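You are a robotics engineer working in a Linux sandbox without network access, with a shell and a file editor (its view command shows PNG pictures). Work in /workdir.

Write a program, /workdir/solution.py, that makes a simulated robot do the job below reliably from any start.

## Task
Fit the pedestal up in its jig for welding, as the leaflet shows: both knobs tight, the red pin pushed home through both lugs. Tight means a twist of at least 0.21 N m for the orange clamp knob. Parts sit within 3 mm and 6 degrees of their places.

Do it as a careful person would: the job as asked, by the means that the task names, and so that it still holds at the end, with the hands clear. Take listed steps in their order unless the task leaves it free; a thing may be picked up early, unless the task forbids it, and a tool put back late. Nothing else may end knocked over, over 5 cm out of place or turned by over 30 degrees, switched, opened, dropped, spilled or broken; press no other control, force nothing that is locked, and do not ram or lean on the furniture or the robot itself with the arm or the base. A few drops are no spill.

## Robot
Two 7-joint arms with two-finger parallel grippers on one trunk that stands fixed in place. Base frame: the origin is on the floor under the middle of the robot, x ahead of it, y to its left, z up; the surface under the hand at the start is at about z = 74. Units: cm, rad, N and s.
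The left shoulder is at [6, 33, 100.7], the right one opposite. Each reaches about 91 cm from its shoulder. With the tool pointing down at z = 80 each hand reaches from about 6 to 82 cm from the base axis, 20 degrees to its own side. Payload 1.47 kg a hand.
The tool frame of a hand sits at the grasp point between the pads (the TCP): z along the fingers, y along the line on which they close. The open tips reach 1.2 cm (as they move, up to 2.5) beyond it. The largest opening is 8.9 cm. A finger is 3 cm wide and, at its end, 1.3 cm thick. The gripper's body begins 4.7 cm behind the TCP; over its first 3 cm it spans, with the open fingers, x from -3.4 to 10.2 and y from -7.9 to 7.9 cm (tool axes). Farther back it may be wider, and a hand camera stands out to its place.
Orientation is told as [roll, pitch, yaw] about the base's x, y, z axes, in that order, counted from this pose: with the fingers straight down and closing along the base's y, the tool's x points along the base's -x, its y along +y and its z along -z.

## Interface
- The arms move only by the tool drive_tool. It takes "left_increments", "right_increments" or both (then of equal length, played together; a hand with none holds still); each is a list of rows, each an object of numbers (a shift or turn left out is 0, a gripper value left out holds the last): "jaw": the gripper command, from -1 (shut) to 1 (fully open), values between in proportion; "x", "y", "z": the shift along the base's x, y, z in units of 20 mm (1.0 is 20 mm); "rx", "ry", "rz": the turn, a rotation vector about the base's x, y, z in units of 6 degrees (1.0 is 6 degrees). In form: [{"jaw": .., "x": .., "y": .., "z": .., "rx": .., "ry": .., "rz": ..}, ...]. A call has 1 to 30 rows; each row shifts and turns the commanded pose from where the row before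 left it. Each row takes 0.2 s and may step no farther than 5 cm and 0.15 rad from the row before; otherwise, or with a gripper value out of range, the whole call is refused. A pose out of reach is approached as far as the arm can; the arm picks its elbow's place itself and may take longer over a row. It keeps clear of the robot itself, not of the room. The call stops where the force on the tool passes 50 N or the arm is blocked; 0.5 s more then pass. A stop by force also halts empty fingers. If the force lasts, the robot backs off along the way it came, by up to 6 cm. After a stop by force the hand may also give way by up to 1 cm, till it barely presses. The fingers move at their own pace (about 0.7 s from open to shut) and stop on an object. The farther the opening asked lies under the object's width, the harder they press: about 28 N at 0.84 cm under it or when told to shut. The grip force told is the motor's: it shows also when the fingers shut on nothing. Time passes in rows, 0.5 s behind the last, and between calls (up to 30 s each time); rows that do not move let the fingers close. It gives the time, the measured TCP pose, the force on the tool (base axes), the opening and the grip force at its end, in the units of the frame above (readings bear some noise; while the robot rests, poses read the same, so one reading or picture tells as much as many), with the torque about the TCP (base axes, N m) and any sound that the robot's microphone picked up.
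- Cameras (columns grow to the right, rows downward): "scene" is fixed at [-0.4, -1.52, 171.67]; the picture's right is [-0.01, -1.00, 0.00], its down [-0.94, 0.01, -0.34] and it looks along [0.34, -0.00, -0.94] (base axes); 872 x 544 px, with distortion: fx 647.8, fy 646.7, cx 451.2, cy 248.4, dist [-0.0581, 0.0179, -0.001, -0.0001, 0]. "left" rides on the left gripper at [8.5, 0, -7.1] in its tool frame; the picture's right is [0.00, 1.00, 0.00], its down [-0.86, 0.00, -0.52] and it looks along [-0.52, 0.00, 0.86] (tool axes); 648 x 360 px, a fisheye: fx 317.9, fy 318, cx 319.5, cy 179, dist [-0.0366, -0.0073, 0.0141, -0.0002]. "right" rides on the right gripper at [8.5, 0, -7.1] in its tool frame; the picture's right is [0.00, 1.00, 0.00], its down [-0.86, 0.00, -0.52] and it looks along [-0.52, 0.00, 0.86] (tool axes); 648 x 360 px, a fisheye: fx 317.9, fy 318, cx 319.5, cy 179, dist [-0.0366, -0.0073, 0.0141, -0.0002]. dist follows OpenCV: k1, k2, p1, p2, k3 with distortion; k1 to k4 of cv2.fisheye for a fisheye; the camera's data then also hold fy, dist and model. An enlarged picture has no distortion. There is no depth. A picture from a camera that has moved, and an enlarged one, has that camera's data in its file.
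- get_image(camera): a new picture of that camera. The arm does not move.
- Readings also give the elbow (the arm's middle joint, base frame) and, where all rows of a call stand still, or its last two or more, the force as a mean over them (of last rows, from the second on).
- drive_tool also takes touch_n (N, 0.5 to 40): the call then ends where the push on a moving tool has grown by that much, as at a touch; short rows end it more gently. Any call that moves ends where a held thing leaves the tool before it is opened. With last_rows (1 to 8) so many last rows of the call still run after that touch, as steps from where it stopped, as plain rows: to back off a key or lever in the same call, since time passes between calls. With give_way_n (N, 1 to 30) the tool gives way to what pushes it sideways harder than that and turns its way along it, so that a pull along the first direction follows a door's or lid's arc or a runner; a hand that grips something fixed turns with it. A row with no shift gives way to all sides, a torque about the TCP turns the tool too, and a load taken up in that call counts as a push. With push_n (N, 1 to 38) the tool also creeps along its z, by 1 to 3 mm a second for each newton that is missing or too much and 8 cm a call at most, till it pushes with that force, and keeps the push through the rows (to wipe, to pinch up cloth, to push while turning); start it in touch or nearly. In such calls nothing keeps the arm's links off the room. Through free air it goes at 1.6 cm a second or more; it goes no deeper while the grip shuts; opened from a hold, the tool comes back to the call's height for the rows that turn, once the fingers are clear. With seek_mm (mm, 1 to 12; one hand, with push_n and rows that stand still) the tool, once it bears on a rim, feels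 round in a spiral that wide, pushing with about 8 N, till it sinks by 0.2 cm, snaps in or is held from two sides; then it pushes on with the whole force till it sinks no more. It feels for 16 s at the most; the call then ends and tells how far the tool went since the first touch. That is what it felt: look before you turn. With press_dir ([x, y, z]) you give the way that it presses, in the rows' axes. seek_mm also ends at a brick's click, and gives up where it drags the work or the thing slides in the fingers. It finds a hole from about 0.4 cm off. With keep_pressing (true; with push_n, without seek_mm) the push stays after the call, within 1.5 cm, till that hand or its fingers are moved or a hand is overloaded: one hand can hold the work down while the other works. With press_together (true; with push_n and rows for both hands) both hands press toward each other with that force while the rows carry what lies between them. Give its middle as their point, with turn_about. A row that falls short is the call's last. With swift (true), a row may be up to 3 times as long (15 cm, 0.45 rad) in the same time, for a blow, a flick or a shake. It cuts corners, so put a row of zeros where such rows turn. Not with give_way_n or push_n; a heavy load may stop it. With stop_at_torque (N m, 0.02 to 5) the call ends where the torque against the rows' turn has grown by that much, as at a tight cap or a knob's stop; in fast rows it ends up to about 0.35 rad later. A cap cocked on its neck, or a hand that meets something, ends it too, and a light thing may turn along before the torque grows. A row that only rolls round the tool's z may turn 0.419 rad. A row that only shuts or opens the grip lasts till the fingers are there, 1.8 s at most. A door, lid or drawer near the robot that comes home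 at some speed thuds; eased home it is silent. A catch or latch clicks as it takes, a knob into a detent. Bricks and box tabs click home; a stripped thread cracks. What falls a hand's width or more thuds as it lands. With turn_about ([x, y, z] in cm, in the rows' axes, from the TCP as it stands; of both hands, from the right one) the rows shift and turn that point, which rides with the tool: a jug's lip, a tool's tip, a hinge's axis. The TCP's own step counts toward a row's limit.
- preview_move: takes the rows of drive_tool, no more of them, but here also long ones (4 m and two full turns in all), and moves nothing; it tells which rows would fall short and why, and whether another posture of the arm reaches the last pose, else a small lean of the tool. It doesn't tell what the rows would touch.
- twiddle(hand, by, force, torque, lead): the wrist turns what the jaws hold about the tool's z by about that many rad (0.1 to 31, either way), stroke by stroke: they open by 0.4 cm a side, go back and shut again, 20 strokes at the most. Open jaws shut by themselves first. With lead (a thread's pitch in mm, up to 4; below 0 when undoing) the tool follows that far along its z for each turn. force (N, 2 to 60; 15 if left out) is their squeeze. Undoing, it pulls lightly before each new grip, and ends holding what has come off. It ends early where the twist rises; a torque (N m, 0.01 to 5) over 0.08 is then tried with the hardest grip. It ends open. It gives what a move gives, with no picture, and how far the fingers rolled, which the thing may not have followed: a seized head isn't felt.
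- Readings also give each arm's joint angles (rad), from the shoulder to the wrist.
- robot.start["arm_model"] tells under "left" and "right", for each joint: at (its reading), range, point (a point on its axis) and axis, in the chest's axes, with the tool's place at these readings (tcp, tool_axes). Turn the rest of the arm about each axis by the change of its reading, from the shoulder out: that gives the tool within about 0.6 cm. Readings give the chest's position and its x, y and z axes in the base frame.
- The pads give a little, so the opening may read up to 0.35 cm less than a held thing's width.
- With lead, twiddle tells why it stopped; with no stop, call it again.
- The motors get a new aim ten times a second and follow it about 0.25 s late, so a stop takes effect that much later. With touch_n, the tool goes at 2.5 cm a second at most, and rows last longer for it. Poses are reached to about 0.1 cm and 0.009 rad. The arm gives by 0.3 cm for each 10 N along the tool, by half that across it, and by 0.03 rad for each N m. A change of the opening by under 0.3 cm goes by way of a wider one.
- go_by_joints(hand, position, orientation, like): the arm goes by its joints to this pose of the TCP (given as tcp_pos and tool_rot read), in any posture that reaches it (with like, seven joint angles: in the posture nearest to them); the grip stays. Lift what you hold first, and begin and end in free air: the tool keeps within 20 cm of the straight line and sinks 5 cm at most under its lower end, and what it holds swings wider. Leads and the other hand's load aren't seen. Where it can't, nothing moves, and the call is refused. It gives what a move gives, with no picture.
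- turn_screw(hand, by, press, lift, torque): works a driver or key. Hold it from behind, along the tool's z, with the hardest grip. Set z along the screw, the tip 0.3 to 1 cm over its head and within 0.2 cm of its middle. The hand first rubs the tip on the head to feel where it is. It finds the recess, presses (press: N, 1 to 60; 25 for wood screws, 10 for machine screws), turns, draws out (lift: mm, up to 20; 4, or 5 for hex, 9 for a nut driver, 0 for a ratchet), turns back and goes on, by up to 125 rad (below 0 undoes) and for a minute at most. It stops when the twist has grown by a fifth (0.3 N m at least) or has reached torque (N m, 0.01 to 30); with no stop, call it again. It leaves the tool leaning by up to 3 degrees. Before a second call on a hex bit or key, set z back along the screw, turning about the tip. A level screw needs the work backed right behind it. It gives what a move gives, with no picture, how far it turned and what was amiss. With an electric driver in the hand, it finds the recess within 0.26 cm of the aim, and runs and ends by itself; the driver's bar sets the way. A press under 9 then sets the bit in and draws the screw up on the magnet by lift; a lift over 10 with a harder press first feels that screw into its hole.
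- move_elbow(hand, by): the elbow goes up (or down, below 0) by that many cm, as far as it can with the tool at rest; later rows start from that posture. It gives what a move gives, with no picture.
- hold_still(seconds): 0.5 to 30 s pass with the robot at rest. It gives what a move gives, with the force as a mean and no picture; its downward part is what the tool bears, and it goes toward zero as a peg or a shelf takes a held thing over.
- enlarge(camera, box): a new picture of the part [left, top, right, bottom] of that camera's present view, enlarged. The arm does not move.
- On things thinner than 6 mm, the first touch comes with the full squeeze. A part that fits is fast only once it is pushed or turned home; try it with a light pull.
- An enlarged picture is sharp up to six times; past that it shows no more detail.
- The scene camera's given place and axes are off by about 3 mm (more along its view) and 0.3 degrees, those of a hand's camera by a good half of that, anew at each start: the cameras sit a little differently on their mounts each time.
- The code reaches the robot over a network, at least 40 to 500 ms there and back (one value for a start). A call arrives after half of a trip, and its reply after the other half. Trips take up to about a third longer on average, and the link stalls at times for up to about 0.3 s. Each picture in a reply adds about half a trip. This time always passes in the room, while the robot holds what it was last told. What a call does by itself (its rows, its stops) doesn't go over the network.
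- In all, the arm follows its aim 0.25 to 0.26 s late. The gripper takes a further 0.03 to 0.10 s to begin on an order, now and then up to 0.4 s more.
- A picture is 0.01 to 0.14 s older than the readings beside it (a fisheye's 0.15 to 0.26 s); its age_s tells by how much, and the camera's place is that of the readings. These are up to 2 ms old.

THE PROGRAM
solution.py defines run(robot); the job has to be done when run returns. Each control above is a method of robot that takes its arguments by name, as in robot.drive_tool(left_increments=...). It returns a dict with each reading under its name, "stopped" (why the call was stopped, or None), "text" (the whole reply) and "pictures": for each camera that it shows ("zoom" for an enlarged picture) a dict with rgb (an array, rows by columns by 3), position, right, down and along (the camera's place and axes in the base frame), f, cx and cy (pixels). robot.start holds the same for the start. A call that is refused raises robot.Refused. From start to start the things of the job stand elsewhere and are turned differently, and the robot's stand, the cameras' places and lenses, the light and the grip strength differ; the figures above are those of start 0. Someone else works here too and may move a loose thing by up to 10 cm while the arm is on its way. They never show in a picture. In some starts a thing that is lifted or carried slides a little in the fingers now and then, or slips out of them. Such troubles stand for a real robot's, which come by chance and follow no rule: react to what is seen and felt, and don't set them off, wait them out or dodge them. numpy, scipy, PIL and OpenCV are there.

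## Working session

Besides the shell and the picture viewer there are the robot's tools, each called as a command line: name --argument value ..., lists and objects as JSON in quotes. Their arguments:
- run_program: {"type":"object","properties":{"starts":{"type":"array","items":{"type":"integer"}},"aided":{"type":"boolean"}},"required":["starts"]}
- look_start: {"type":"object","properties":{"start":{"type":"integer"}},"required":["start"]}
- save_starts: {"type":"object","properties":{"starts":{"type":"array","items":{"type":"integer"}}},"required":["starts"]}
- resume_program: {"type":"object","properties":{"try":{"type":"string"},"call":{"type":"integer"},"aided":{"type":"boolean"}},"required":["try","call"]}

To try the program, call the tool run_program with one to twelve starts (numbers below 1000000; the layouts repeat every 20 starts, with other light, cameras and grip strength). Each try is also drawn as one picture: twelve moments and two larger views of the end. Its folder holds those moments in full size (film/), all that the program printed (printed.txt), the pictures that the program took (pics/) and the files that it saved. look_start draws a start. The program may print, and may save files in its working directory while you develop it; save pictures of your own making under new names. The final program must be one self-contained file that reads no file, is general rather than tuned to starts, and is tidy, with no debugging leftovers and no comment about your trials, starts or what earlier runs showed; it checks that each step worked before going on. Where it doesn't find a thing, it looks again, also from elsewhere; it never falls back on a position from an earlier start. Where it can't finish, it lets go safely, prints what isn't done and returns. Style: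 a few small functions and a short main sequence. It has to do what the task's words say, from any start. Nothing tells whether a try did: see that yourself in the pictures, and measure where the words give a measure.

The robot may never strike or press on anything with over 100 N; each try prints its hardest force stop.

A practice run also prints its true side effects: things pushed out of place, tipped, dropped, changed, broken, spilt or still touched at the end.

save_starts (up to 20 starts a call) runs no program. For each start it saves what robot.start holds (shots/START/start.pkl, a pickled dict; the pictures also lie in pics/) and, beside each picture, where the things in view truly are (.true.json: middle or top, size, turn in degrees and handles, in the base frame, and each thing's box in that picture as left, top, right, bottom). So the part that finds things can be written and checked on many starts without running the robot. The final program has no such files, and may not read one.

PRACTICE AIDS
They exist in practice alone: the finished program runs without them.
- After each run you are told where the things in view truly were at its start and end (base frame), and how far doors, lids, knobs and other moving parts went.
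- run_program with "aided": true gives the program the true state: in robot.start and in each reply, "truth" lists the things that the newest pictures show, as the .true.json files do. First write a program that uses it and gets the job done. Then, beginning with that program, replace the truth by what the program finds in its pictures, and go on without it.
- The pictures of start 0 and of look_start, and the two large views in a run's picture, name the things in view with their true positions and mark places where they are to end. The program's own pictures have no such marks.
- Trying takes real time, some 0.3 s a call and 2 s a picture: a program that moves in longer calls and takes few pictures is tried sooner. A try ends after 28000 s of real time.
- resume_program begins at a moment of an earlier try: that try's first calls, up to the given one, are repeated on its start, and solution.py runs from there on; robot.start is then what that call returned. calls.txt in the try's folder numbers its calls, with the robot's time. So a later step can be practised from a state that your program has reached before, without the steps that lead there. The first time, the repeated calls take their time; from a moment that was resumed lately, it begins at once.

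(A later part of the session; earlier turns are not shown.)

run_program --starts '[301,302,303,304,305,306,307,308,309,310,311,312]'

```text
start 301: the program ran to its end; ended at 1277 s after 609 calls; force stops 0; side effects: none; picture: runs/044_start301/film.png
truly, at the start (base frame, cm): long foot plate middle [33.4, 6.6, 75.5], turned -106.0 degrees; short top plate middle [48.4, -4.7, 75.3], turned 101.0 degrees; long web middle [57.5, 3.0, 77.5], turned -90.0 degrees; cross rib middle [57.5, -18.5, 76.9], turned -90.0 degrees; eye lug middle [57.5, -29.0, 76.8], turned -90.0 degrees; long web middle [57.5, -9.0, 77.5], turned -90.0 degrees; cross rib middle [57.5, -23.5, 76.9], turned -90.0 degrees; eye lug middle [57.5, -34.0, 76.8], turned -90.0 degrees; red gauge pin middle [45.4, -42.0, 76.4], turned 0.0 degrees; orange clamp knob middle [58.2, -43.2, 75.6], turned 165.0 degrees; orange clamp knob middle [38.6, -55.8, 75.6], turned -165.0 degrees; pedestal leaflet middle [76.6, -25.7, 87.3], turned -81.0 degrees
truly, at the end (base frame, cm): long foot plate middle [42.0, -18.0, 76.7], turned -90.0 degrees; short top plate middle [42.0, -17.9, 82.3], turned 90.0 degrees; long web middle [40.6, -18.0, 79.5], turned -90.0 degrees; cross rib middle [42.0, -14.5, 79.5], turned -90.0 degrees; eye lug middle [42.0, -20.2, 84.5], turned -90.0 degrees; long web middle [43.4, -18.0, 79.5], turned -90.0 degrees; cross rib middle [42.0, -21.3, 79.5], turned -90.0 degrees; eye lug middle [42.0, -15.6, 84.5], turned -90.0 degrees; red gauge pin middle [42.0, -18.6, 85.1], turned 0.0 degrees; orange clamp knob middle [42.0, -26.0, 78.6], turned 14.0 degrees; orange clamp knob middle [42.0, -10.0, 78.6], turned 24.0 degrees; yellow plug middle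 [48.7, 32.2, 74.8], turned 0.0 degrees; red plug middle [39.9, 30.8, 74.8], turned 0.0 degrees; blue plug middle [44.3, 30.2, 74.8], turned 0.0 degrees; green plug middle [31.1, 32.8, 74.8], turned 0.0 degrees; white plug middle [35.5, 29.9, 74.8], turned 0.0 degrees

start 302: the program ran to its end; ended at 1302 s after 570 calls; force stops 0; side effects: none; picture: runs/044_start302/film.png
truly, at the start (base frame, cm): long foot plate middle [39.6, 5.6, 75.3], turned -15.0 degrees; short top plate middle [27.2, -6.8, 74.3], turned -86.0 degrees; long web middle [52.5, 8.0, 77.5], turned -90.0 degrees; cross rib middle [52.5, -13.5, 76.9], turned -90.0 degrees; eye lug middle [52.5, -24.0, 76.8], turned -90.0 degrees; long web middle [52.5, -4.0, 77.5], turned -90.0 degrees; cross rib middle [52.5, -18.5, 76.9], turned -90.0 degrees; eye lug middle [52.5, -29.0, 76.8], turned -90.0 degrees; red gauge pin middle [40.4, -37.0, 76.4], turned 0.0 degrees; orange clamp knob middle [21.9, -22.6, 75.6], turned 101.0 degrees; orange clamp knob middle [31.4, -42.1, 75.6], turned 156.0 degrees; pedestal leaflet middle [71.3, -8.3, 87.3], turned -93.0 degrees; blue plug middle [39.3, 35.1, 74.8], turned 0.0 degrees; yellow plug middle [43.7, 37.1, 74.8], turned 0.0 degrees; red plug middle [34.9, 35.7, 74.8], turned 0.0 degrees; white plug middle [30.5, 34.8, 74.8], turned 0.0 degrees
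truly, at the end (base frame, cm): long foot plate middle [37.0, -13.0, 76.7], turned 90.0 degrees; short top plate middle [37.0, -12.9, 82.3], turned -90.0 degrees; long web middle [35.6, -12.9, 79.5], turned -90.0 degrees; cross rib middle [37.1, -9.5, 79.5], turned -90.0 degrees; eye lug middle [37.0, -15.2, 84.5], turned 90.0 degrees; long web middle [38.4, -12.9, 79.5], turned -90.0 degrees; cross rib middle [37.1, -16.4, 79.5], turned -90.0 degrees; eye lug middle [37.0, -10.6, 84.5], turned -89.0 degrees; red gauge pin middle [37.0, -13.6, 85.2], turned 179.0 degrees; orange clamp knob middle [37.0, -21.0, 78.6], turned 84.0 degrees; orange clamp knob middle [37.0, -5.0, 78.6], turned -35.0 degrees; yellow plug middle [43.7, 37.1, 74.8], turned 0.0 degrees; blue plug middle [39.3, 35.1, 74.8], turned 0.0 degrees; red plug middle [34.9, 35.7, 74.8], turned 0.0 degrees; white plug middle [30.5, 34.8, 74.8], turned 0.0 degrees; green plug middle [26.1, 37.7, 74.8], turned 0.0 degrees

start 303: the program ran to its end; ended at 1422 s after 563 calls; force stops 0; side effects: none; picture: runs/044_start303/film.png
truly, at the start (base frame, cm): long foot plate middle [39.1, 5.3, 75.7], turned 102.0 degrees; short top plate middle [53.0, 14.3, 75.1], turned -40.0 degrees; long web middle [62.5, 3.0, 77.5], turned -90.0 degrees; cross rib middle [62.5, -18.5, 76.9], turned -90.0 degrees; eye lug middle [62.5, -29.0, 76.8], turned -90.0 degrees; long web middle [62.5, -9.0, 77.5], turned -90.0 degrees; cross rib middle [62.5, -23.5, 76.9], turned -90.0 degrees; eye lug middle [62.5, -34.0, 76.8], turned -90.0 degrees; red gauge pin middle [50.4, -42.0, 76.4], turned 0.0 degrees; orange clamp knob middle [38.1, -22.3, 75.6], turned 36.0 degrees; orange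 clamp knob middle [36.1, -32.0, 75.6], turned 136.0 degrees; white plug middle [40.5, 29.9, 74.8], turned 0.0 degrees; red plug middle [44.9, 30.8, 74.8], turned 0.0 degrees; blue plug middle [49.3, 30.2, 74.8], turned 0.0 degrees
truly, at the end (base frame, cm): long foot plate middle [47.0, -18.0, 76.7], turned -90.0 degrees; short top plate middle [47.0, -17.9, 82.3], turned -90.0 degrees; long web middle [45.6, -17.9, 79.5], turned -90.0 degrees; cross rib middle [47.0, -14.6, 79.5], turned -90.0 degrees; eye lug middle [47.0, -20.2, 84.5], turned -90.0 degrees; long web middle [48.4, -17.9, 79.5], turned -90.0 degrees; cross rib middle [47.0, -21.4, 79.5], turned -90.0 degrees; eye lug middle [47.0, -15.6, 84.5], turned -90.0 degrees; red gauge pin middle [47.0, -18.5, 85.1], turned -179.0 degrees; orange clamp knob middle [47.0, -26.0, 78.6], turned -111.0 degrees; orange clamp knob middle [47.0, -10.0, 78.6], turned 33.0 degrees; green plug middle [36.1, 32.8, 74.8], turned 0.0 degrees; red plug middle [44.9, 30.8, 74.8], turned 0.0 degrees; white plug middle [40.5, 29.9, 74.8], turned 0.0 degrees; blue plug middle [49.3, 30.2, 74.8], turned 0.0 degrees; yellow plug middle [53.7, 32.2, 74.8], turned 0.0 degrees

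start 304: the program ran to its end; ended at 1589 s after 622 calls; force stops 0; side effects: none; picture: runs/044_start304/film.png
truly, at the start (base frame, cm): long foot plate middle [39.6, 12.6, 75.7], turned -80.0 degrees; short top plate middle [53.5, 17.0, 75.4], turned -31.0 degrees; long web middle [62.5, 8.0, 77.5], turned -90.0 degrees; cross rib middle [62.5, -13.5, 76.9], turned -90.0 degrees; eye lug middle [62.5, -24.0, 76.8], turned -90.0 degrees; long web middle [62.5, -4.0, 77.5], turned -90.0 degrees; cross rib middle [62.5, -18.5, 76.9], turned -90.0 degrees; eye lug middle [62.5, -29.0, 76.8], turned -90.0 degrees; red gauge pin middle [50.4, -37.0, 76.4], turned 0.0 degrees; orange clamp knob middle [38.3, -2.0, 75.6], turned -64.0 degrees; orange clamp knob middle [49.4, -27.9, 75.6], turned 86.0 degrees; pedestal leaflet middle [82.3, -15.0, 87.3], turned -97.0 degrees; blue plug middle [49.3, 35.2, 74.8], turned 0.0 degrees; red plug middle [44.9, 35.8, 74.8], turned 0.0 degrees; white plug middle [40.5, 34.9, 74.8], turned 0.0 degrees
truly, at the end (base frame, cm): long foot plate middle [47.0, -13.0, 76.7], turned -90.0 degrees; short top plate middle [47.0, -13.0, 82.3], turned -90.0 degrees; long web middle [45.6, -13.0, 79.5], turned -90.0 degrees; cross rib middle [47.0, -9.6, 79.5], turned -90.0 degrees; eye lug middle [47.0, -15.2, 84.5], turned 90.0 degrees; long web middle [48.4, -13.0, 79.5], turned -90.0 degrees; cross rib middle [47.0, -16.4, 79.5], turned -90.0 degrees; eye lug middle [47.0, -10.7, 84.5], turned -90.0 degrees; red gauge pin middle [47.0, -13.6, 85.1], turned 0.0 degrees; orange clamp knob middle [47.0, -5.0, 78.6], turned 179.0 degrees; orange clamp knob middle [47.0, -21.0, 78.6], turned -42.0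 degrees; green plug middle [36.1, 37.8, 74.8], turned 0.0 degrees; red plug middle [44.9, 35.8, 74.8], turned 0.0 degrees; white plug middle [40.5, 34.9, 74.8], turned 0.0 degrees; blue plug middle [49.3, 35.2, 74.8], turned 0.0 degrees; yellow plug middle [53.7, 37.2, 74.8], turned 0.0 degrees

start 305: the program ran to its end; ended at 1339 s after 564 calls; force stops 0; side effects: none; picture: runs/044_start305/film.png
truly, at the start (base frame, cm): long foot plate middle [51.3, 17.0, 75.5], turned -138.0 degrees; short top plate middle [38.1, -8.3, 75.2], turned 21.0 degrees; long web middle [62.5, 8.0, 77.5], turned -90.0 degrees; cross rib middle [62.5, -13.5, 76.9], turned -90.0 degrees; eye lug middle [62.5, -24.0, 76.8], turned -90.0 degrees; long web middle [62.5, -4.0, 77.5], turned -90.0 degrees; cross rib middle [62.5, -18.5, 76.9], turned -90.0 degrees; eye lug middle [62.5, -29.0, 76.8], turned -90.0 degrees; red gauge pin middle [50.4, -37.0, 76.4], turned 0.0 degrees; orange clamp knob middle [42.6, -30.2, 75.6], turned -110.0 degrees; orange clamp knob middle [59.1, -38.7, 75.6], turned 24.0 degrees; white plug middle [40.5, 34.8, 74.8], turned 0.0 degrees; red plug middle [44.9, 35.7, 74.8], turned 0.0 degrees; blue plug middle [49.3, 35.1, 74.8], turned 0.0 degrees; green plug middle [36.1, 37.7, 74.8], turned 0.0 degrees
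truly, at the end (base frame, cm): long foot plate middle [47.0, -13.0, 76.7], turned 90.0 degrees; short top plate middle [47.0, -12.9, 82.3], turned -90.0 degrees; long web middle [45.6, -12.9, 79.5], turned -90.0 degrees; cross rib middle [47.0, -9.5, 79.5], turned -90.0 degrees; eye lug middle [47.0, -15.2, 84.5], turned -90.0 degrees; long web middle [48.4, -12.9, 79.5], turned -90.0 degrees; cross rib middle [47.0, -16.3, 79.5], turned -90.0 degrees; eye lug middle [47.0, -10.6, 84.5], turned -90.0 degrees; red gauge pin middle [47.0, -13.6, 85.2], turned 178.0 degrees; orange clamp knob middle [47.0, -21.0, 78.6], turned 100.0 degrees; orange clamp knob middle [47.0, -5.0, 78.6], turned -83.0 degrees; green plug middle [36.1, 37.7, 74.8], turned 0.0 degrees; red plug middle [44.9, 35.7, 74.8], turned 0.0 degrees; white plug middle [40.5, 34.8, 74.8], turned 0.0 degrees; blue plug middle [49.3, 35.1, 74.8], turned 0.0 degrees; yellow plug middle [53.7, 37.1, 74.8], turned 0.0 degrees

start 306: the program ran to its end; ended at 1416 s after 596 calls; force stops 0; side effects: none; picture: runs/044_start306/film.png
truly, at the start (base frame, cm): long foot plate middle [45.7, 1.2, 75.3], turned -177.0 degrees; short top plate middle [50.6, 18.9, 75.1], turned -85.0 degrees; long web middle [57.5, 8.0, 77.5], turned -90.0 degrees; cross rib middle [57.5, -13.5, 76.9], turned -90.0 degrees; eye lug middle [57.5, -24.0, 76.8], turned -90.0 degrees; long web middle [57.5, -4.0, 77.5], turned -90.0 degrees; cross rib middle [57.5, -18.5, 76.9], turned -90.0 degrees; eye lug middle [57.5, -29.0, 76.8], turned -90.0 degrees; red gauge pin middle [45.4, -37.0, 76.4], turned 0.0 degrees; orange clamp knob middle [34.0, -26.4, 75.6], turned 177.0 degrees; orange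 clamp knob middle [29.4, -19.0, 75.6], turned 45.0 degrees
truly, at the end (base frame, cm): long foot plate middle [42.0, -13.0, 76.7], turned -90.0 degrees; short top plate middle [42.0, -12.9, 82.3], turned -90.0 degrees; long web middle [40.6, -12.9, 79.5], turned -90.0 degrees; cross rib middle [42.0, -9.6, 79.5], turned -90.0 degrees; eye lug middle [42.0, -15.2, 84.5], turned -90.0 degrees; long web middle [43.4, -12.9, 79.5], turned 90.0 degrees; cross rib middle [42.0, -16.3, 79.5], turned -90.0 degrees; eye lug middle [42.0, -10.6, 84.5], turned -89.0 degrees; red gauge pin middle [42.0, -13.5, 85.1], turned 0.0 degrees; orange clamp knob middle [42.0, -5.0, 78.6], turned -12.0 degrees; orange clamp knob middle [42.0, -21.0, 78.6], turned -12.0 degrees; red plug middle [39.9, 35.7, 74.8], turned 0.0 degrees; yellow plug middle [48.7, 37.1, 74.8], turned 0.0 degrees; blue plug middle [44.3, 35.1, 74.8], turned 0.0 degrees; green plug middle [31.1, 37.7, 74.8], turned 0.0 degrees; white plug middle [35.5, 34.8, 74.8], turned 0.0 degrees

start 307: the program ran to its end; ended at 1202 s after 552 calls; force stops 0; side effects: none; picture: runs/044_start307/film.png
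truly, at the start (base frame, cm): long foot plate middle [53.7, -10.0, 75.3], turned -90.0 degrees; short top plate middle [50.5, 10.4, 75.7], turned 41.0 degrees; long web middle [62.5, 8.0, 77.5], turned -90.0 degrees; cross rib middle [62.5, -13.5, 76.9], turned -90.0 degrees; eye lug middle [62.5, -24.0, 76.8], turned -90.0 degrees; long web middle [62.5, -4.0, 77.5], turned -90.0 degrees; cross rib middle [62.5, -18.5, 76.9], turned -90.0 degrees; eye lug middle [62.5, -29.0, 76.8], turned -90.0 degrees; red gauge pin middle [50.4, -37.0, 76.4], turned 0.0 degrees; orange clamp knob middle [56.0, -42.7, 75.6], turned -51.0 degrees; orange clamp knob middle [36.7, -19.4, 75.6], turned -90.0 degrees; white plug middle [40.5, 34.9, 74.8], turned 0.0 degrees
truly, at the end (base frame, cm): long foot plate middle [47.0, -13.0, 76.7], turned -90.0 degrees; short top plate middle [47.0, -12.9, 82.3], turned 90.0 degrees; long web middle [45.6, -12.9, 79.5], turned -90.0 degrees; cross rib middle [47.0, -9.6, 79.5], turned -90.0 degrees; eye lug middle [47.0, -15.2, 84.5], turned -90.0 degrees; long web middle [48.4, -12.9, 79.5], turned -90.0 degrees; cross rib middle [47.0, -16.4, 79.5], turned -90.0 degrees; eye lug middle [47.0, -10.6, 84.5], turned -90.0 degrees; red gauge pin middle [47.0, -13.6, 85.2], turned 1.0 degrees; orange clamp knob middle [47.0, -5.0, 78.6], turned -114.0 degrees; orange clamp knob middle [47.0, -21.0, 78.6], turned 118.0 degrees; green plug middle [36.1, 37.8, 74.8], turned 0.0 degrees; red plug middle [44.9, 35.8, 74.8], turned 0.0 degrees; white plug middle [40.5, 34.9, 74.8], turned 0.0 degrees; blue plug middle [49.3, 35.2, 74.8], turned 0.0 degrees; yellow plug middle [53.7, 37.2, 74.8], turned 0.0 degrees

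start 308: the program ran to its end; ended at 1486 s after 494 calls; force stops 0; side effects: none; picture: runs/044_start308/film.png
truly, at the start (base frame, cm): long foot plate middle [25.3, 0.6, 74.3], turned 99.0 degrees; short top plate middle [44.8, 24.3, 75.3], turned -143.0 degrees; long web middle [52.5, 18.0, 77.5], turned -90.0 degrees; cross rib middle [52.5, -3.5, 76.9], turned -90.0 degrees; eye lug middle [52.5, -14.0, 76.8], turned -90.0 degrees; long web middle [52.5, 6.0, 77.5], turned -90.0 degrees; cross rib middle [52.5, -8.5, 76.9], turned -90.0 degrees; eye lug middle [52.5, -19.0, 76.8], turned -90.0 degrees; red gauge pin middle [40.4, -27.0, 76.4], turned 0.0 degrees; orange clamp knob middle [36.4, -38.4, 75.6], turned -111.0 degrees; orange clamp knob middle [29.8, -30.0, 75.6], turned 156.0 degrees; pedestal leaflet middle [71.9, -3.6, 87.3], turned -89.0 degrees
truly, at the end (base frame, cm): long foot plate middle [37.0, -3.0, 76.7], turned -90.0 degrees; short top plate middle [44.8, 24.3, 75.3], turned -143.0 degrees; long web middle [36.0, -3.0, 79.5], turned -90.0 degrees; cross rib middle [52.5, -3.5, 76.9], turned -90.0 degrees; eye lug middle [52.5, -14.0, 76.8], turned -90.0 degrees; long web middle [38.4, -3.0, 79.5], turned -90.0 degrees; cross rib middle [52.5, -8.5, 76.9], turned -90.0 degrees; eye lug middle [52.5, -19.0, 76.8], turned -90.0 degrees; red gauge pin middle [40.4, -27.0, 76.4], turned 0.0 degrees; orange clamp knob middle [37.0, 5.0, 78.6], turned 67.0 degrees; orange clamp knob middle [37.0, -11.0, 78.6], turned -74.0 degrees; yellow plug middle [43.7, 47.2, 74.8], turned 0.0 degrees; blue plug middle [39.3, 45.2, 74.8], turned 0.0 degrees; red plug middle [34.9, 45.8, 74.8], turned 0.0 degrees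; white plug middle [30.5, 44.9, 74.8], turned 0.0 degrees; green plug middle [26.1, 47.8, 74.8], turned 0.0 degrees
Stopped: the web is not where it was. Not fitted: web, rib, rib, top plate, lug, lug, pin.

start 309: the program ran to its end; ended at 1434 s after 585 calls; force stops 0; side effects: none; picture: runs/044_start309/film.png
truly, at the start (base frame, cm): long foot plate middle [27.3, 20.1, 75.3], turned -74.0 degrees; short top plate middle [39.0, 29.6, 75.1], turned -108.0 degrees; long web middle [52.5, 18.0, 77.5], turned -90.0 degrees; cross rib middle [52.5, -3.5, 76.9], turned -90.0 degrees; eye lug middle [52.5, -14.0, 76.8], turned -90.0 degrees; long web middle [52.5, 6.0, 77.5], turned -90.0 degrees; cross rib middle [52.5, -8.5, 76.9], turned -90.0 degrees; eye lug middle [52.5, -19.0, 76.8], turned -90.0 degrees; red gauge pin middle [40.4, -27.0, 76.4], turned 0.0 degrees; orange clamp knob middle [25.0, -2.9, 75.6], turned 145.0 degrees; orange clamp knob middle [44.0, 0.7, 75.6], turned 173.0 degrees; pedestal leaflet middle [69.2, -4.7, 87.3], turned -87.0 degrees; blue plug middle [39.3, 45.2, 74.8], turned 0.0 degrees; red plug middle [34.9, 45.8, 74.8], turned 0.0 degrees; yellow plug middle [43.7, 47.2, 74.8], turned 0.0 degrees; white plug middle [30.5, 44.9, 74.8], turned 0.0 degrees
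truly, at the end (base frame, cm): long foot plate middle [37.0, -3.0, 76.7], turned 90.0 degrees; short top plate middle [37.0, -3.0, 82.3], turned -89.0 degrees; long web middle [35.6, -3.0, 79.5], turned -90.0 degrees; cross rib middle [37.0, 0.4, 79.5], turned -90.0 degrees; eye lug middle [37.0, -5.2, 84.5], turned 91.0 degrees; long web middle [38.4, -3.0, 79.5], turned 90.0 degrees; cross rib middle [37.0, -6.4, 79.5], turned -90.0 degrees; eye lug middle [37.0, -0.7, 84.5], turned -89.0 degrees; red gauge pin middle [37.0, -3.6, 85.1], turned 1.0 degrees; orange clamp knob middle [37.0, 5.0, 78.6], turned 51.0 degrees; orange clamp knob middle [37.0, -11.0, 78.6], turned 46.0 degrees; yellow plug middle [43.7, 47.2, 74.8], turned 0.0 degrees; blue plug middle [39.3, 45.2, 74.8], turned 0.0 degrees; red plug middle [34.9, 45.8, 74.8], turned 0.0 degrees; white plug middle [30.5, 44.9, 74.8], turned 0.0 degrees; green plug middle [26.1, 47.8, 74.8], turned 0.0 degrees

start 310: the program ran to its end; ended at 1336 s after 598 calls; force stops 0; side effects: none; picture: runs/044_start310/film.png
truly, at the start (base frame, cm): long foot plate middle [33.8, 8.1, 75.6], turned -79.0 degrees; short top plate middle [47.1, -14.3, 75.7], turned -104.0 degrees; long web middle [57.5, 3.0, 77.5], turned -90.0 degrees; cross rib middle [57.5, -18.5, 76.9], turned -90.0 degrees; eye lug middle [57.5, -29.0, 76.8], turned -90.0 degrees; long web middle [57.5, -9.0, 77.5], turned -90.0 degrees; cross rib middle [57.5, -23.5, 76.9], turned -90.0 degrees; eye lug middle [57.5, -34.0, 76.8], turned -90.0 degrees; red gauge pin middle [45.4, -42.0, 76.4], turned 0.0 degrees; orange clamp knob middle [38.2, -35.2, 75.6], turned 65.0 degrees; orange clamp knob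 middle [33.1, -12.6, 75.6], turned -13.0 degrees; pedestal leaflet middle [76.0, -14.6, 87.3], turned -83.0 degrees; blue plug middle [44.3, 30.1, 74.8], turned 0.0 degrees; red plug middle [39.9, 30.7, 74.8], turned 0.0 degrees; white plug middle [35.5, 29.8, 74.8], turned 0.0 degrees; yellow plug middle [48.7, 32.1, 74.8], turned 0.0 degrees
truly, at the end (base frame, cm): long foot plate middle [42.0, -18.0, 76.7], turned -90.0 degrees; short top plate middle [42.0, -18.0, 82.3], turned -90.0 degrees; long web middle [40.6, -18.0, 79.5], turned -90.0 degrees; cross rib middle [42.0, -14.5, 79.5], turned -90.0 degrees; eye lug middle [42.0, -20.2, 84.5], turned -90.0 degrees; long web middle [43.4, -18.0, 79.5], turned -90.0 degrees; cross rib middle [42.0, -21.3, 79.5], turned -90.0 degrees; eye lug middle [42.0, -15.6, 84.5], turned -90.0 degrees; red gauge pin middle [42.0, -18.6, 85.1], turned 0.0 degrees; orange clamp knob middle [42.0, -26.0, 78.6], turned -100.0 degrees; orange clamp knob middle [42.0, -10.0, 78.6], turned -149.0 degrees; yellow plug middle [48.7, 32.1, 74.8], turned 0.0 degrees; red plug middle [39.9, 30.7, 74.8], turned 0.0 degrees; blue plug middle [44.3, 30.1, 74.8], turned 0.0 degrees; green plug middle [31.1, 32.7, 74.8], turned 0.0 degrees; white plug middle [35.5, 29.8, 74.8], turned 0.0 degrees

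start 311: the program ran to its end; ended at 1458 s after 698 calls; force stops 0; side effects: none; picture: runs/044_start311/film.png
truly, at the start (base frame, cm): long foot plate middle [33.3, -1.4, 75.5], turned 123.0 degrees; short top plate middle [48.4, -6.2, 75.6], turned -132.0 degrees; long web middle [57.5, -2.0, 77.5], turned -90.0 degrees; cross rib middle [57.5, -23.5, 76.9], turned -90.0 degrees; eye lug middle [57.5, -34.0, 76.8], turned -90.0 degrees; long web middle [57.5, -14.0, 77.5], turned -90.0 degrees; cross rib middle [57.5, -28.5, 76.9], turned -90.0 degrees; eye lug middle [57.5, -39.0, 76.8], turned -90.0 degrees; red gauge pin middle [45.5, -47.0, 76.4], turned 0.0 degrees; orange clamp knob middle [44.5, -56.2, 75.6], turned 140.0 degrees; orange clamp knob middle [37.4, -46.6, 75.6], turned 124.0 degrees; pedestal leaflet middle [76.9, -23.8, 87.3], turned -103.0 degrees; blue plug middle [44.3, 25.2, 74.8], turned 0.0 degrees; yellow plug middle [48.7, 27.2, 74.8], turned 0.0 degrees; red plug middle [39.9, 25.8, 74.8], turned 0.0 degrees; white plug middle [35.5, 24.9, 74.8], turned 0.0 degrees
truly, at the end (base frame, cm): long foot plate middle [42.0, -23.0, 76.7], turned -90.0 degrees; short top plate middle [42.0, -22.9, 82.3], turned -90.0 degrees; long web middle [40.6, -22.9, 79.5], turned -90.0 degrees; cross rib middle [42.0, -19.5, 79.5], turned -90.0 degrees; eye lug middle [42.0, -25.2, 84.5], turned -90.0 degrees; long web middle [43.4, -22.9, 79.5], turned -90.0 degrees; cross rib middle [42.0, -26.3, 79.5], turned -90.0 degrees; eye lug middle [42.1, -20.6, 84.5], turned 90.0 degrees; red gauge pin middle [42.0, -23.5, 85.2], turned 1.0 degrees; orange clamp knob middle [42.0, -15.0, 78.6], turned 37.0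 degrees; orange clamp knob middle [42.0, -31.0, 78.6], turned -22.0 degrees

start 312: the program ran to its end; ended at 1401 s after 551 calls; force stops 0; side effects: none; picture: runs/044_start312/film.png
truly, at the start (base frame, cm): long foot plate middle [38.9, 6.4, 75.6], turned -117.0 degrees; short top plate middle [61.5, 21.1, 74.3], turned -175.0 degrees; long web middle [62.5, 8.0, 77.5], turned -90.0 degrees; cross rib middle [62.5, -13.5, 76.9], turned -90.0 degrees; eye lug middle [62.5, -24.0, 76.8], turned -90.0 degrees; long web middle [62.5, -4.0, 77.5], turned -90.0 degrees; cross rib middle [62.5, -18.5, 76.9], turned -90.0 degrees; eye lug middle [62.5, -29.0, 76.8], turned -90.0 degrees; red gauge pin middle [50.4, -37.0, 76.4], turned 0.0 degrees; orange clamp knob middle [50.9, 0.5, 75.6], turned 31.0 degrees; orange clamp knob middle [40.1, -30.0, 75.6], turned -8.0 degrees; white plug middle [40.5, 34.8, 74.8], turned 0.0 degrees; blue plug middle [49.3, 35.1, 74.8], turned 0.0 degrees; red plug middle [44.9, 35.7, 74.8], turned 0.0 degrees; yellow plug middle [53.7, 37.1, 74.8], turned 0.0 degrees; green plug middle [36.1, 37.7, 74.8], turned 0.0 degrees
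truly, at the end (base frame, cm): long foot plate middle [47.0, -13.0, 76.7], turned -90.0 degrees; short top plate middle [47.0, -13.0, 82.3], turned -89.0 degrees; long web middle [45.6, -13.0, 79.5], turned -89.0 degrees; cross rib middle [47.0, -9.6, 79.5], turned -89.0 degrees; eye lug middle [47.1, -15.3, 84.5], turned -89.0 degrees; long web middle [48.4, -13.0, 79.5], turned -89.0 degrees; cross rib middle [47.1, -16.4, 79.5], turned -90.0 degrees; eye lug middle [47.0, -10.7, 84.5], turned -89.0 degrees; red gauge pin middle [47.1, -13.6, 85.1], turned 1.0 degrees; orange clamp knob middle [47.0, -5.0, 78.6], turned -42.0 degrees; orange clamp knob middle [47.0, -21.0, 78.6], turned -169.0 degrees; green plug middle [36.1, 37.7, 74.8], turned 0.0 degrees; red plug middle [44.9, 35.7, 74.8], turned 0.0 degrees; white plug middle [40.5, 34.8, 74.8], turned 0.0 degrees; blue plug middle [49.3, 35.1, 74.8], turned 0.0 degrees; yellow plug middle [53.7, 37.1, 74.8], turned 0.0 degrees
```

```bash
cd /workdir; cp solution.py my/final_044.py; ls runs/044_start308 runs/044_start308/pics | head -20; ls runs/044_start308/pics | wc -l; awk '{print $1,$2,$4}' runs/044_start308/calls.txt | sed -n '140,494p' | awk '{printf "%s%s", (prev==$3?"":" | " $1 " t" int($2) " " substr($3,1,5)), ""; prev=$3}' | cut -c1-6000
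```

```text
runs/044_start308:
calls.txt
film
film.png
pics
printed.txt
solution.py

runs/044_start308/pics:
000_left.json
000_left.png
000_right.json
000_right.png
000_scene.json
000_scene.png
006_zoom.json
006_zoom.png
010_zoom.json
010_zoom.png
014_zoom.json
278
 | 140 t489 enlar | 141 t495 go_by | 142 t496 hold_ | 143 t497 enlar | 144 t504 go_by | 145 t505 drive | 146 t506 hold_ | 147 t507 enlar | 148 t511 go_by | 149 t512 drive | 153 t522 go_by | 154 t525 drive | 155 t528 go_by | 156 t531 drive | 157 t532 hold_ | 158 t533 enlar | 159 t534 hold_ | 160 t534 enlar | 161 t537 go_by | 163 t540 hold_ | 164 t540 enlar | 165 t541 hold_ | 166 t542 enlar | 167 t544 drive | 170 t548 hold_ | 171 t548 enlar | 172 t550 hold_ | 173 t550 enlar | 174 t617 twidd | 177 t714 drive | 180 t720 hold_ | 181 t720 enlar | 182 t721 hold_ | 183 t722 enlar | 184 t743 drive | 185 t746 go_by | 186 t747 hold_ | 187 t747 enlar | 188 t751 go_by | 189 t752 hold_ | 190 t753 enlar | 191 t757 go_by | 192 t758 hold_ | 193 t759 enlar | 194 t763 go_by | 195 t765 drive | 199 t773 go_by | 200 t775 hold_ | 201 t775 enlar | 202 t776 hold_ | 203 t777 enlar | 204 t780 go_by | 205 t781 drive | 206 t783 hold_ | 207 t783 enlar | 208 t784 hold_ | 209 t785 enlar | 210 t787 drive | 213 t791 hold_ | 214 t791 enlar | 215 t793 hold_ | 216 t793 enlar | 217 t796 drive | 220 t802 hold_ | 221 t802 enlar | 222 t804 hold_ | 223 t804 enlar | 224 t807 drive | 225 t811 go_by | 226 t812 hold_ | 227 t812 enlar | 228 t817 go_by | 229 t819 hold_ | 230 t819 enlar | 231 t824 go_by | 232 t825 hold_ | 233 t826 enlar | 234 t830 go_by | 235 t832 drive | 239 t842 go_by | 240 t843 drive | 241 t845 hold_ | 242 t845 enlar | 243 t846 hold_ | 244 t847 enlar | 245 t849 go_by | 246 t850 drive | 247 t852 hold_ | 248 t852 enlar | 249 t853 hold_ | 250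 t854 enlar | 251 t856 drive | 255 t872 hold_ | 256 t872 enlar | 257 t874 hold_ | 258 t874 enlar | 259 t877 drive | 262 t883 hold_ | 263 t883 enlar | 264 t884 hold_ | 265 t885 enlar | 266 t892 go_by | 267 t893 hold_ | 268 t893 enlar | 269 t896 go_by | 270 t897 hold_ | 271 t898 enlar | 272 t899 go_by | 273 t901 hold_ | 274 t901 enlar | 275 t904 go_by | 277 t911 hold_ | 278 t912 enlar | 279 t915 drive | 280 t919 go_by | 282 t923 hold_ | 283 t923 enlar | 284 t927 go_by | 285 t928 hold_ | 286 t928 enlar | 287 t933 go_by | 288 t935 hold_ | 289 t935 enlar | 290 t939 go_by | 291 t940 hold_ | 292 t940 enlar | 293 t946 drive | 294 t947 go_by | 295 t949 hold_ | 296 t949 enlar | 297 t952 go_by | 298 t953 hold_ | 299 t953 enlar | 300 t959 go_by | 301 t961 hold_ | 302 t961 enlar | 303 t964 go_by | 304 t965 hold_ | 305 t966 enlar | 306 t998 go_by | 307 t999 hold_ | 308 t1000 enlar | 309 t1002 go_by | 310 t1004 hold_ | 311 t1004 enlar | 312 t1008 go_by | 313 t1009 hold_ | 314 t1010 enlar | 315 t1013 go_by | 317 t1020 hold_ | 318 t1020 enlar | 319 t1024 drive | 320 t1027 go_by | 322 t1031 hold_ | 323 t1031 enlar | 324 t1035 go_by | 325 t1036 hold_ | 326 t1037 enlar | 327 t1042 go_by | 328 t1043 hold_ | 329 t1043 enlar | 330 t1047 go_by | 331 t1048 hold_ | 332 t1049 enlar | 333 t1054 drive | 334 t1057 go_by | 335 t1058 hold_ | 336 t1058 enlar | 337 t1061 go_by | 338 t1062 hold_ | 339 t1063 enlar | 340 t1069 go_by | 341 t1070 hold_ | 342 t1070 enlar | 343 t1073 go_by | 344 t1075 hold_ | 345 t1075 enlar | 346 t1105 go_by | 347 t1106 hold_ | 348 t1106 enlar | 349 t1109 go_by | 350 t1110 hold_ | 351 t1111 enlar | 352 t1115 go_by | 353 t1116 hold_ | 354 t1116 enlar | 355 t1119 go_by | 357 t1126 hold_ | 358 t1127 enlar | 359 t1130 drive | 360 t1133 go_by | 362 t1138 hold_ | 363 t1138 enlar | 364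 t1141 go_by | 365 t1143 hold_ | 366 t1143 enlar | 367 t1148 go_by | 368 t1149 hold_ | 369 t1149 enlar | 370 t1153 go_by | 371 t1155 hold_ | 372 t1155 enlar | 373 t1159 drive | 374 t1161 go_by | 375 t1162 hold_ | 376 t1162 enlar | 377 t1165 go_by | 378 t1167 hold_ | 379 t1167 enlar | 380 t1170 go_by | 381 t1171 hold_ | 382 t1171 enlar | 383 t1178 go_by | 384 t1179 hold_ | 385 t1179 enlar | 386 t1211 go_by | 387 t1213 hold_ | 388 t1213 enlar | 389 t1216 go_by | 390 t1217 hold_ | 391 t1218 enlar | 392 t1222 go_by | 393 t1223 hold_ | 394 t1223 enlar | 395 t1226 go_by | 397 t1234 hold_ | 398 t1234 enlar | 399 t1237 drive | 400 t1240 go_by | 402 t1245 hold_ | 403 t1245 enlar | 404 t1248 go_by | 405 t1250 hold_ | 406 t1250 enlar | 407 t1255 go_by | 408 t1256 hold_ | 409 t1256 enlar | 410 t1260 go_by | 411 t1262 hold_ | 412 t1262 enlar | 413 t1267 drive | 414 t1269 go_by | 415 t1270 hold_ | 416 t1270 enlar | 417 t1273 go_by | 418 t1275 hold_ | 419 t1275 enlar | 420 t1281 go_by | 421 t1282 hold_ | 422 t1283 enlar | 423 t1286 go_by | 424 t1287 hold_ | 425 t1287 enlar | 426 t1320 go_by | 427 t1322 hold_ | 428 t1322 enlar | 429 t1325 go_by | 430 t1326 hold_ | 431 t1326 enlar | 432 t1331 go_by | 433 t1332 hold_ | 434 t1332 enlar | 435 t1335 go_by | 437 t1343 hold_ | 438 t1343 enlar | 439 t1346 drive | 440 t1349 go_by | 442 t1354 hold_ | 443 t1354 enlar | 444 t1357 go_by | 445 t1359 hold_ | 446 t1359 enlar | 447 t1364 go_by | 448 t1365 hold_ | 449 t1366 enlar | 450 t1369 go_by | 451 t1371 hold_ | 452 t1371 enlar | 453 t1376 drive | 454 t1377 go_by | 455 t1379 hold_ | 456 t1379 enlar | 457 t1382 go_by | 458 t1383 hold_ | 459 t1383 enlar | 460 t1387 go_by | 461 t1388 hold_ | 462 t1388 enlar | 463 t1395 go_by | 464 t1396 hold_ | 465 t1396 enlar | 466 t1428 go_by | 467 t1430 hold_ | 468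 t1430 enlar | 469 t1433 go_by | 470 t1434 hold_ | 471 t1434 enlar | 472 t1438 go_by | 473 t1440 hold_ | 474 t1440 enlar | 475 t1443 go_by | 477 t1450 hold_ | 478 t1450 enlar | 479 t1454 drive | 480 t1457 go_by | 482 t1461 hold_ | 483 t1461 enlar | 484 t1465 go_by | 485 t1466 hold_ | 486 t1467 enlar | 487 t1471 go_by | 488 t1473 hold_ | 489 t1473 enlar | 490 t1477 go_by | 491 t1478 hold_ | 492 t1478 enlar | 493 t1484 go_by
```

View /workdir/runs/044_start308/film.png

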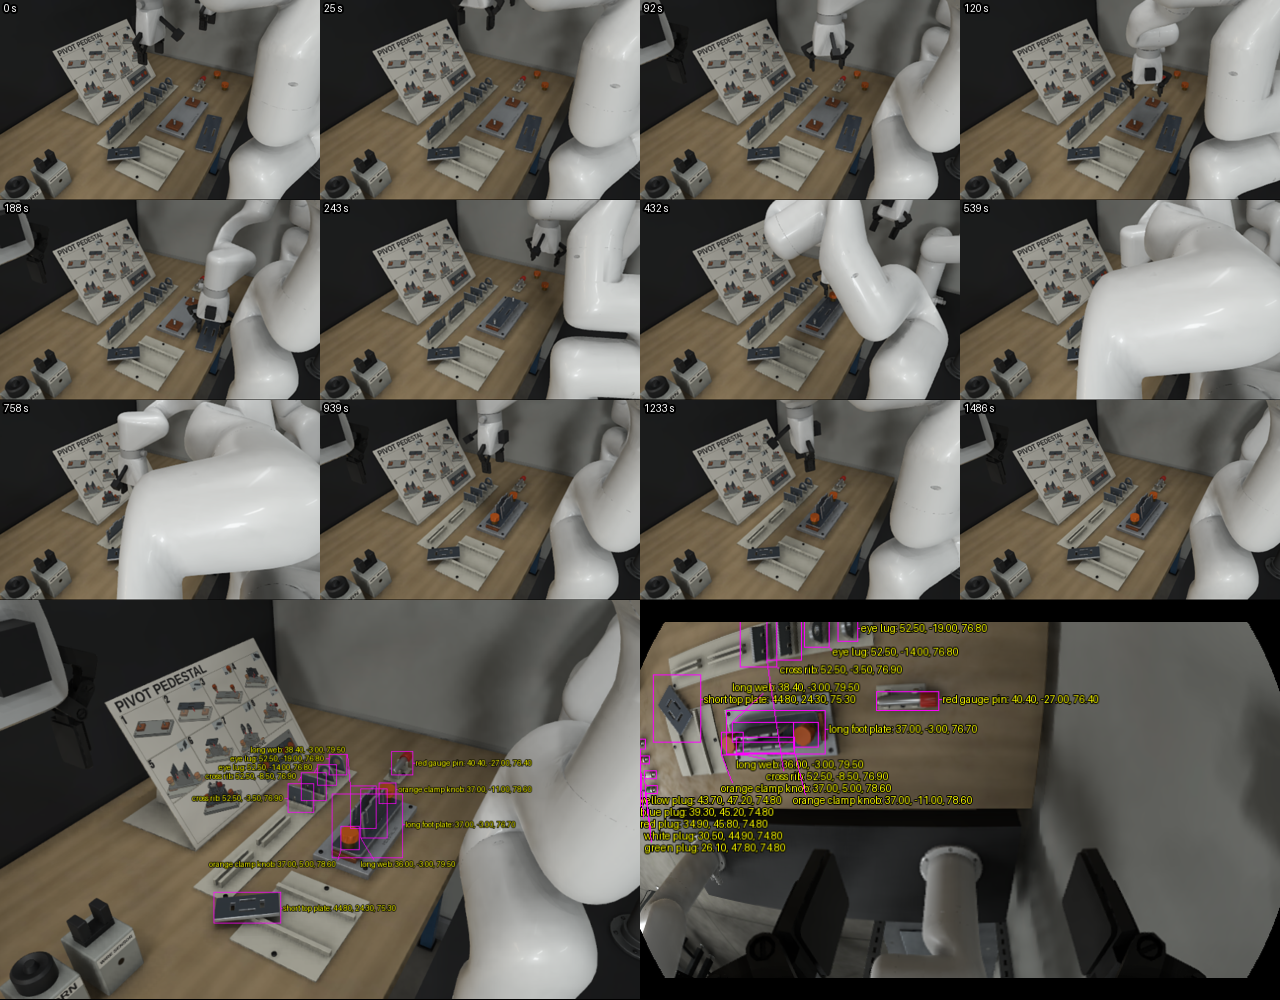

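```bash
cd /workdir && cat src/20_vision.py | grep -v -E '^\s*(note|keep)\(' | sed -n 1,330p; cat runs/044_start308/pics/278_zoom.json; ls runs/044_start308/pics/*.json | sed 's/.*\///; s/_zoom.json//' | head -30 | tr '\n' ' '
```

```text
# ---------------------------------------------------------------- fitting shapes to pictures

FAINT_EDGE, TRIBES, SWARM = 0.015, 6, 500
ANY_POSE = (3, 3, 3, 0.4, 0.4, 0.4)


def camera_pose(picture):
    return frame(picture["position"], np.array([picture[k] for k in ("right", "down", "along")]).T)


class View:
    """An undistorted picture. mount is the camera's correction, shared by all its pictures."""

    def __init__(self, picture, mount, screens=()):
        self.rgb, self.mount, self.screens = picture["rgb"], mount, list(screens)
        self.given = camera_pose(picture)
        self.focal, self.centre = picture["f"], np.array([picture["cx"], picture["cy"]])
        image = cv2.GaussianBlur(np.log(self.rgb.astype(np.float32) + 30), (0, 0), 0.7)
        gx, gy = (cv2.Scharr(image, cv2.CV_32F, *order, scale=1 / 32) for order in ((1, 0), (0, 1)))
        self.gradient = np.dstack([(gx * gx - gy * gy).mean(2), (2 * gx * gy).mean(2)])

    def pose(self):
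        return self.given @ self.mount

    def eye(self):
        return self.pose()[:3, 3]

    def project(self, points):
        local = transform(inverse(self.pose()), points)
        depth = np.maximum(local[..., 2], 0.1)
        return local[..., :2] / depth[..., None] * self.focal + self.centre, depth

    def ray(self, pixels):
        flat = (np.asarray(pixels) - self.centre) / self.focal
        return unit(np.concatenate([flat, np.ones_like(flat[..., :1])], -1) @ self.pose()[:3, :3].T)

    def on_level(self, pixels, z):
        rays = self.ray(pixels)
        return self.eye() + rays * (z - self.eye()[2]) / np.minimum(rays[..., 2:], -0.05)

    def from_above(self, point, radius, scale):
        """The picture as this eye would see it looking straight down, with scale pixels to the cm at the point."""
        eye, size = self.eye(), round(2 * radius * scale)
        centre = size / 2 + scale * (eye - point)[:2] * (1, -1)
        columns, rows = np.meshgrid(*(np.arange(size) - centre[:, None]) / scale)
        pixels = self.project(np.dstack([eye[0] + columns, eye[1] - rows, np.full_like(rows, point[2])]))[0]
        rgb = cv2.remap(self.rgb, pixels.astype(np.float32), None, cv2.INTER_LINEAR)
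        return View(dict(rgb=rgb, position=eye, right=X, down=-Y, along=-Z, f=scale * (eye - point)[2],
                         cx=centre[0], cy=centre[1]), np.eye(4))

    def colours(self):
        """A mask for each colour, judged against the wood of the table to take out the camera's cast."""
        red, green, blue = np.log(cv2.blur(self.rgb.astype(np.float32), (3, 3)) + 8).transpose(2, 0, 1)
        warmth, lit = red - blue, red > 3.5
        warmth += 0.42 - np.median(np.r_[warmth[lit & (warmth > 0.22) & (warmth < 0.7)], [0.42] * 1000])
        return {"steel": lit & (warmth < 0.04), "pale": lit & (warmth < 0.24),
                "wood": lit & (abs(warmth - 0.48) < 0.21),
                "orange": (warmth > 0.9) & (red - green < 0.66 * warmth),
                "red": (warmth > 0.6) & (red - green > 0.66 * warmth)}

    def contains(self, pixels, border=3):
        return ((pixels > border) & (pixels < np.array(self.rgb.shape[1::-1]) - 1 - border)).all(-1)

    def contour(self, pose, edges):
        """The edge points in this picture: place, pixel, depth and normal in the picture."""
        points = transform(pose, edges[:, :3])
        pixels, depth = self.project(points)
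        along = self.project(points + 0.01 * edges[:, 3:6] @ pose[:3, :3].T)[0] - pixels
        used = self.contains(pixels) & (np.linalg.norm(along, axis=1) > 0.002 * self.focal / depth)
        return points[used], pixels[used], depth[used], unit(along[used])[:, ::-1] * (1, -1)

    def planes(self, pixels, normals):
        """The normals of the planes through the eye and these edges of the picture."""
        return np.c_[normals, -((pixels - self.centre) * normals).sum(1) / self.focal] @ self.pose()[:3, :3].T

    def erase(self, things):
        """Wipes out the edges that these things account for."""
        known = np.zeros_like(self.gradient)
        for thing in things:
            _, pixels, depth, normals = self.contour(thing.pose, thing.outline(self.eye(), things))
            for pixel, size, (nx, ny) in zip(pixels.round().astype(int), 0.2 * self.focal / depth, normals):
                cv2.circle(known, pixel.tolist(), round(size), (nx * nx - ny * ny, 2 * nx * ny), -1)
        self.gradient[(unit(self.gradient) * known).sum(-1) > 0.85] = 0

    def peaks(self, pixels, normals, steps):
        """Looks for edges at these steps along each normal: their weight and strength at all but the outer steps,
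        and by what share of a step each is off."""
        places = pixels[:, None] + normals[:, None] * steps[..., None]
        field = cv2.remap(self.gradient, places.astype(np.float32), None, cv2.INTER_LINEAR)
        nx, ny = normals.T[..., None]
        strength = np.sqrt(np.maximum(field[..., 0] * (nx * nx - ny * ny) + field[..., 1] * 2 * nx * ny, 0))
        before, here, after = strength[:, :-2], strength[:, 1:-1], strength[:, 2:]
        weight = ((here > before) & (here >= after)) * here ** 2 / (here ** 2 + FAINT_EDGE ** 2)
        return weight, here, (after - before) / (2 * np.abs(2 * here - before - after) + 1e-9)

    def match(self, pose, edges, reach):
        """For each edge point: its place, the normal of the plane through eye and edge, the gap (cm) to the
        likeliest edge in the picture, that edge's weight, and the size of a pixel there."""
        points, pixels, depth, normals = self.contour(pose, edges)
        if not len(points):
            return points, points, depth, depth, depth
        size = depth / self.focal
        doubt = np.hypot(reach / size, 0.7)
        step = max(0.5, np.median(doubt) / 25)
        steps = np.arange(-1, 1.001, 1 / math.ceil(2.5 * doubt.max() / step)) * 2.5 * doubt.max()
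        weight, strength, off = self.peaks(pixels, normals, steps[None])
        likelihood = weight * strength ** 0.25 * np.exp(-0.5 * (steps[1:-1] / doubt[:, None]) ** 2)
        best = np.arange(len(points)), np.argmax(likelihood, 1)
        gap = steps[1:-1][best[1]] + (steps[1] - steps[0]) * np.clip(off[best], -0.5, 0.5)
        return points, self.planes(pixels, normals), gap * size, weight[best], size


def sliding(pose):
    """The freedom of a thing that rests level."""
    vertical = np.abs(pose[2, :3]) > 0.7
    return np.r_[np.where(vertical, 0.005, 3), np.where(vertical, 0.2, 1e-4)]


def narrowing(reach):
    return [max(reach * 0.7 ** k, 0.03) for k in range(3 + math.ceil(math.log(0.03 / reach, 0.7)))]


def sights(thing, views, screens):
    """Each view with the thing's edges that it shows."""
    return [(view, thing.outline(view.eye(), view.screens + list(screens))) for view in views]


def leverage(pose, points, planes):
    """How far a step of the pose moves each point across its plane."""
    normals = planes @ pose[:3, :3]
    return np.c_[normals, np.cross(transform(inverse(pose), points), normals)]


def edge_equations(pose, view, edges, reach):
    """Weighted linear equations for the thing's and for the camera's step, and the gaps that they should close."""
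    points, planes, gaps, weight, size = view.match(pose, edges, reach)
    weight = np.sqrt(weight / (1 + (gaps / np.hypot(0.7 * reach, 0.4 * size)) ** 2) ** 2) / np.hypot(0.1, 2 * size)
    of_thing, of_camera = (leverage(moved, points, planes) * weight[:, None] for moved in (pose, view.pose()))
    return of_thing, -of_camera, gaps * weight


def snap(pose, seen, reach, expected, freedom):
    """The nearest pose that lies on the pictures' edges, held to the expected one with these standard deviations."""
    prior = np.diag(1 / np.asarray(freedom, float))
    for scale in narrowing(reach):
        rows, _, gaps = map(np.concatenate, zip(*[edge_equations(pose, *sight, scale) for sight in seen]))
        rows, gaps = np.vstack([rows, prior]), np.r_[gaps, prior @ offset(pose, expected)]
        pose = pose @ twist(np.linalg.solve(rows.T @ rows, rows.T @ gaps))
    return pose


def agreement(pose, seen):
    """The share of the edges in sight that the pictures confirm."""
    _, _, gaps, weight, size = map(np.concatenate, zip(*[view.match(pose, edges, 0.03) for view, edges in seen]))
    return (weight * np.exp(-0.5 * (gaps / np.hypot(0.04, 0.7 * size)) ** 2)).sum() / max(len(gaps), 40)


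def support(thing, views, screens=()):
    return agreement(thing.pose, sights(thing, views, screens))


def swarm(thing, seen, scatter):
    """Likely poses of the thing: random steps from its pose are bred toward the pictures' edges, seen ever sharper."""
    pivot, gaps, levers, weights = thing.pose @ frame(thing.shape.middle), np.arange(-2.5, 2.51, 0.025), [], []
    for view, edges in seen:
        points, pixels, depth, normals = view.contour(thing.pose, edges[::len(edges) * len(seen) // 250 + 1])
        if len(points):
            levers.append(leverage(pivot, points, view.planes(pixels, normals)) / 0.025)
            weights.append(view.peaks(pixels, normals, gaps * view.focal / depth[:, None])[0])
    if not levers:
        return [thing.pose]
    levers, weights = np.vstack(levers).astype(np.float32), np.vstack(weights).astype(np.float32)
    random, starts = np.random.default_rng(0), np.arange(len(weights)) * weights.shape[1]
    steps = random.normal(size=(TRIBES, SWARM, 6)) * scatter * 0.7 + random.normal(size=(TRIBES, 1, 6)) * scatter * 0.5
    for blur in np.geomspace(max(scatter[:3].max() / 3, 0.08), 0.04, 14):
        kernel = np.exp(-0.5 * (gaps[70:-70] / blur) ** 2)[None]
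        blurred = np.minimum(cv2.filter2D(weights, -1, kernel), 1).ravel()
        cells = np.clip((steps.astype(np.float32) @ levers.T + len(gaps) / 2 - 0.5).astype(int), 0, len(gaps) - 3)
        ranks = np.argsort(-blurred[cells + starts].mean(-1))[:, :SWARM // 10]
        best = np.take_along_axis(steps, ranks[..., None], 1)
        mixes = random.normal(size=(TRIBES, SWARM, SWARM // 10)) / math.sqrt(SWARM // 10)
        steps = np.tile(best, (1, 10, 1)) + 0.6 * mixes @ (best - best.mean(1, keepdims=True))
        steps[:, :SWARM // 10] = best
    return [pivot @ twist(step) @ frame(-thing.shape.middle) for step in best[:, 0]]


def fit(thing, views, reach, freedom=ANY_POSE, screens=()):
    """Moves the thing onto the edges that lie within about reach. Returns its support."""
    expected, sizes = thing.pose, (thing.shape.high - thing.shape.low) ** 2
    scatter = np.minimum(reach * np.r_[1, 1, 1, 2 / np.sqrt(sizes.sum() - sizes)], freedom)
    for share in (1, 0.6):
        seen = sights(thing, views, screens)
        starts = [thing.pose] + swarm(thing, seen, share * scatter)
        poses = [snap(pose, seen, 0.07, expected, freedom) for pose in starts]
        thing.pose = max(poses, key=lambda pose: agreement(pose, seen))
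    return support(thing, views, screens)


def calibrate(thing, views, mounts, reach):
    """Refines the cameras' mounts together with the pose of a thing that stands on the table.

    The thing is fitted to each picture by itself, and the mounts are corrected so that these fits agree.
    """
    deviations = np.concatenate([sliding(thing.pose)] + [[0.2] * 3 + [0.004] * 3] * len(mounts))
    matrix = np.diag(1 / deviations ** 2)
    vector = matrix @ np.concatenate([np.zeros(6)] + [offset(mount, np.eye(4)) for mount in mounts])
    for view in views:
        own = Thing(thing.kind, thing.pose)
        fit(own, [view], reach, np.repeat((reach, reach / 40), 3))
        of_thing, of_camera, gaps = edge_equations(own.pose, *sights(own, [view], ())[0], 0.03)
        rows = np.hstack([of_thing] + [of_camera * (mount is view.mount) for mount in mounts])
        matrix, vector = matrix + rows.T @ rows, vector + rows.T @ (gaps + of_thing @ offset(thing.pose, own.pose))
    for pose, step in zip([thing.pose] + mounts, np.linalg.solve(matrix, vector).reshape(-1, 6)):
        pose[:] = pose @ twist(step)


{"position": [16.53, 18.11, 102.3], "right": [0.717, 0.697, -0.0031], "down": [0.382, -0.3892, 0.8383], "along": [0.5831, -0.6022, -0.5454], "f": 1492.2, "cx": 369.2, "cy": 311.1, "age_s": 0.173}000_left.json 000_right.json 000_scene.json 006 010 014 018 023 028 032 036 039 043 048 054 057 061 064 069 073 078 089 091 094 096 105 108 114 117 121 
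```

save_starts --starts '[308]'

```text
shots/308: start.pkl, pics/000_scene.true.json, pics/000_right.true.json, pics/000_left.true.json
```

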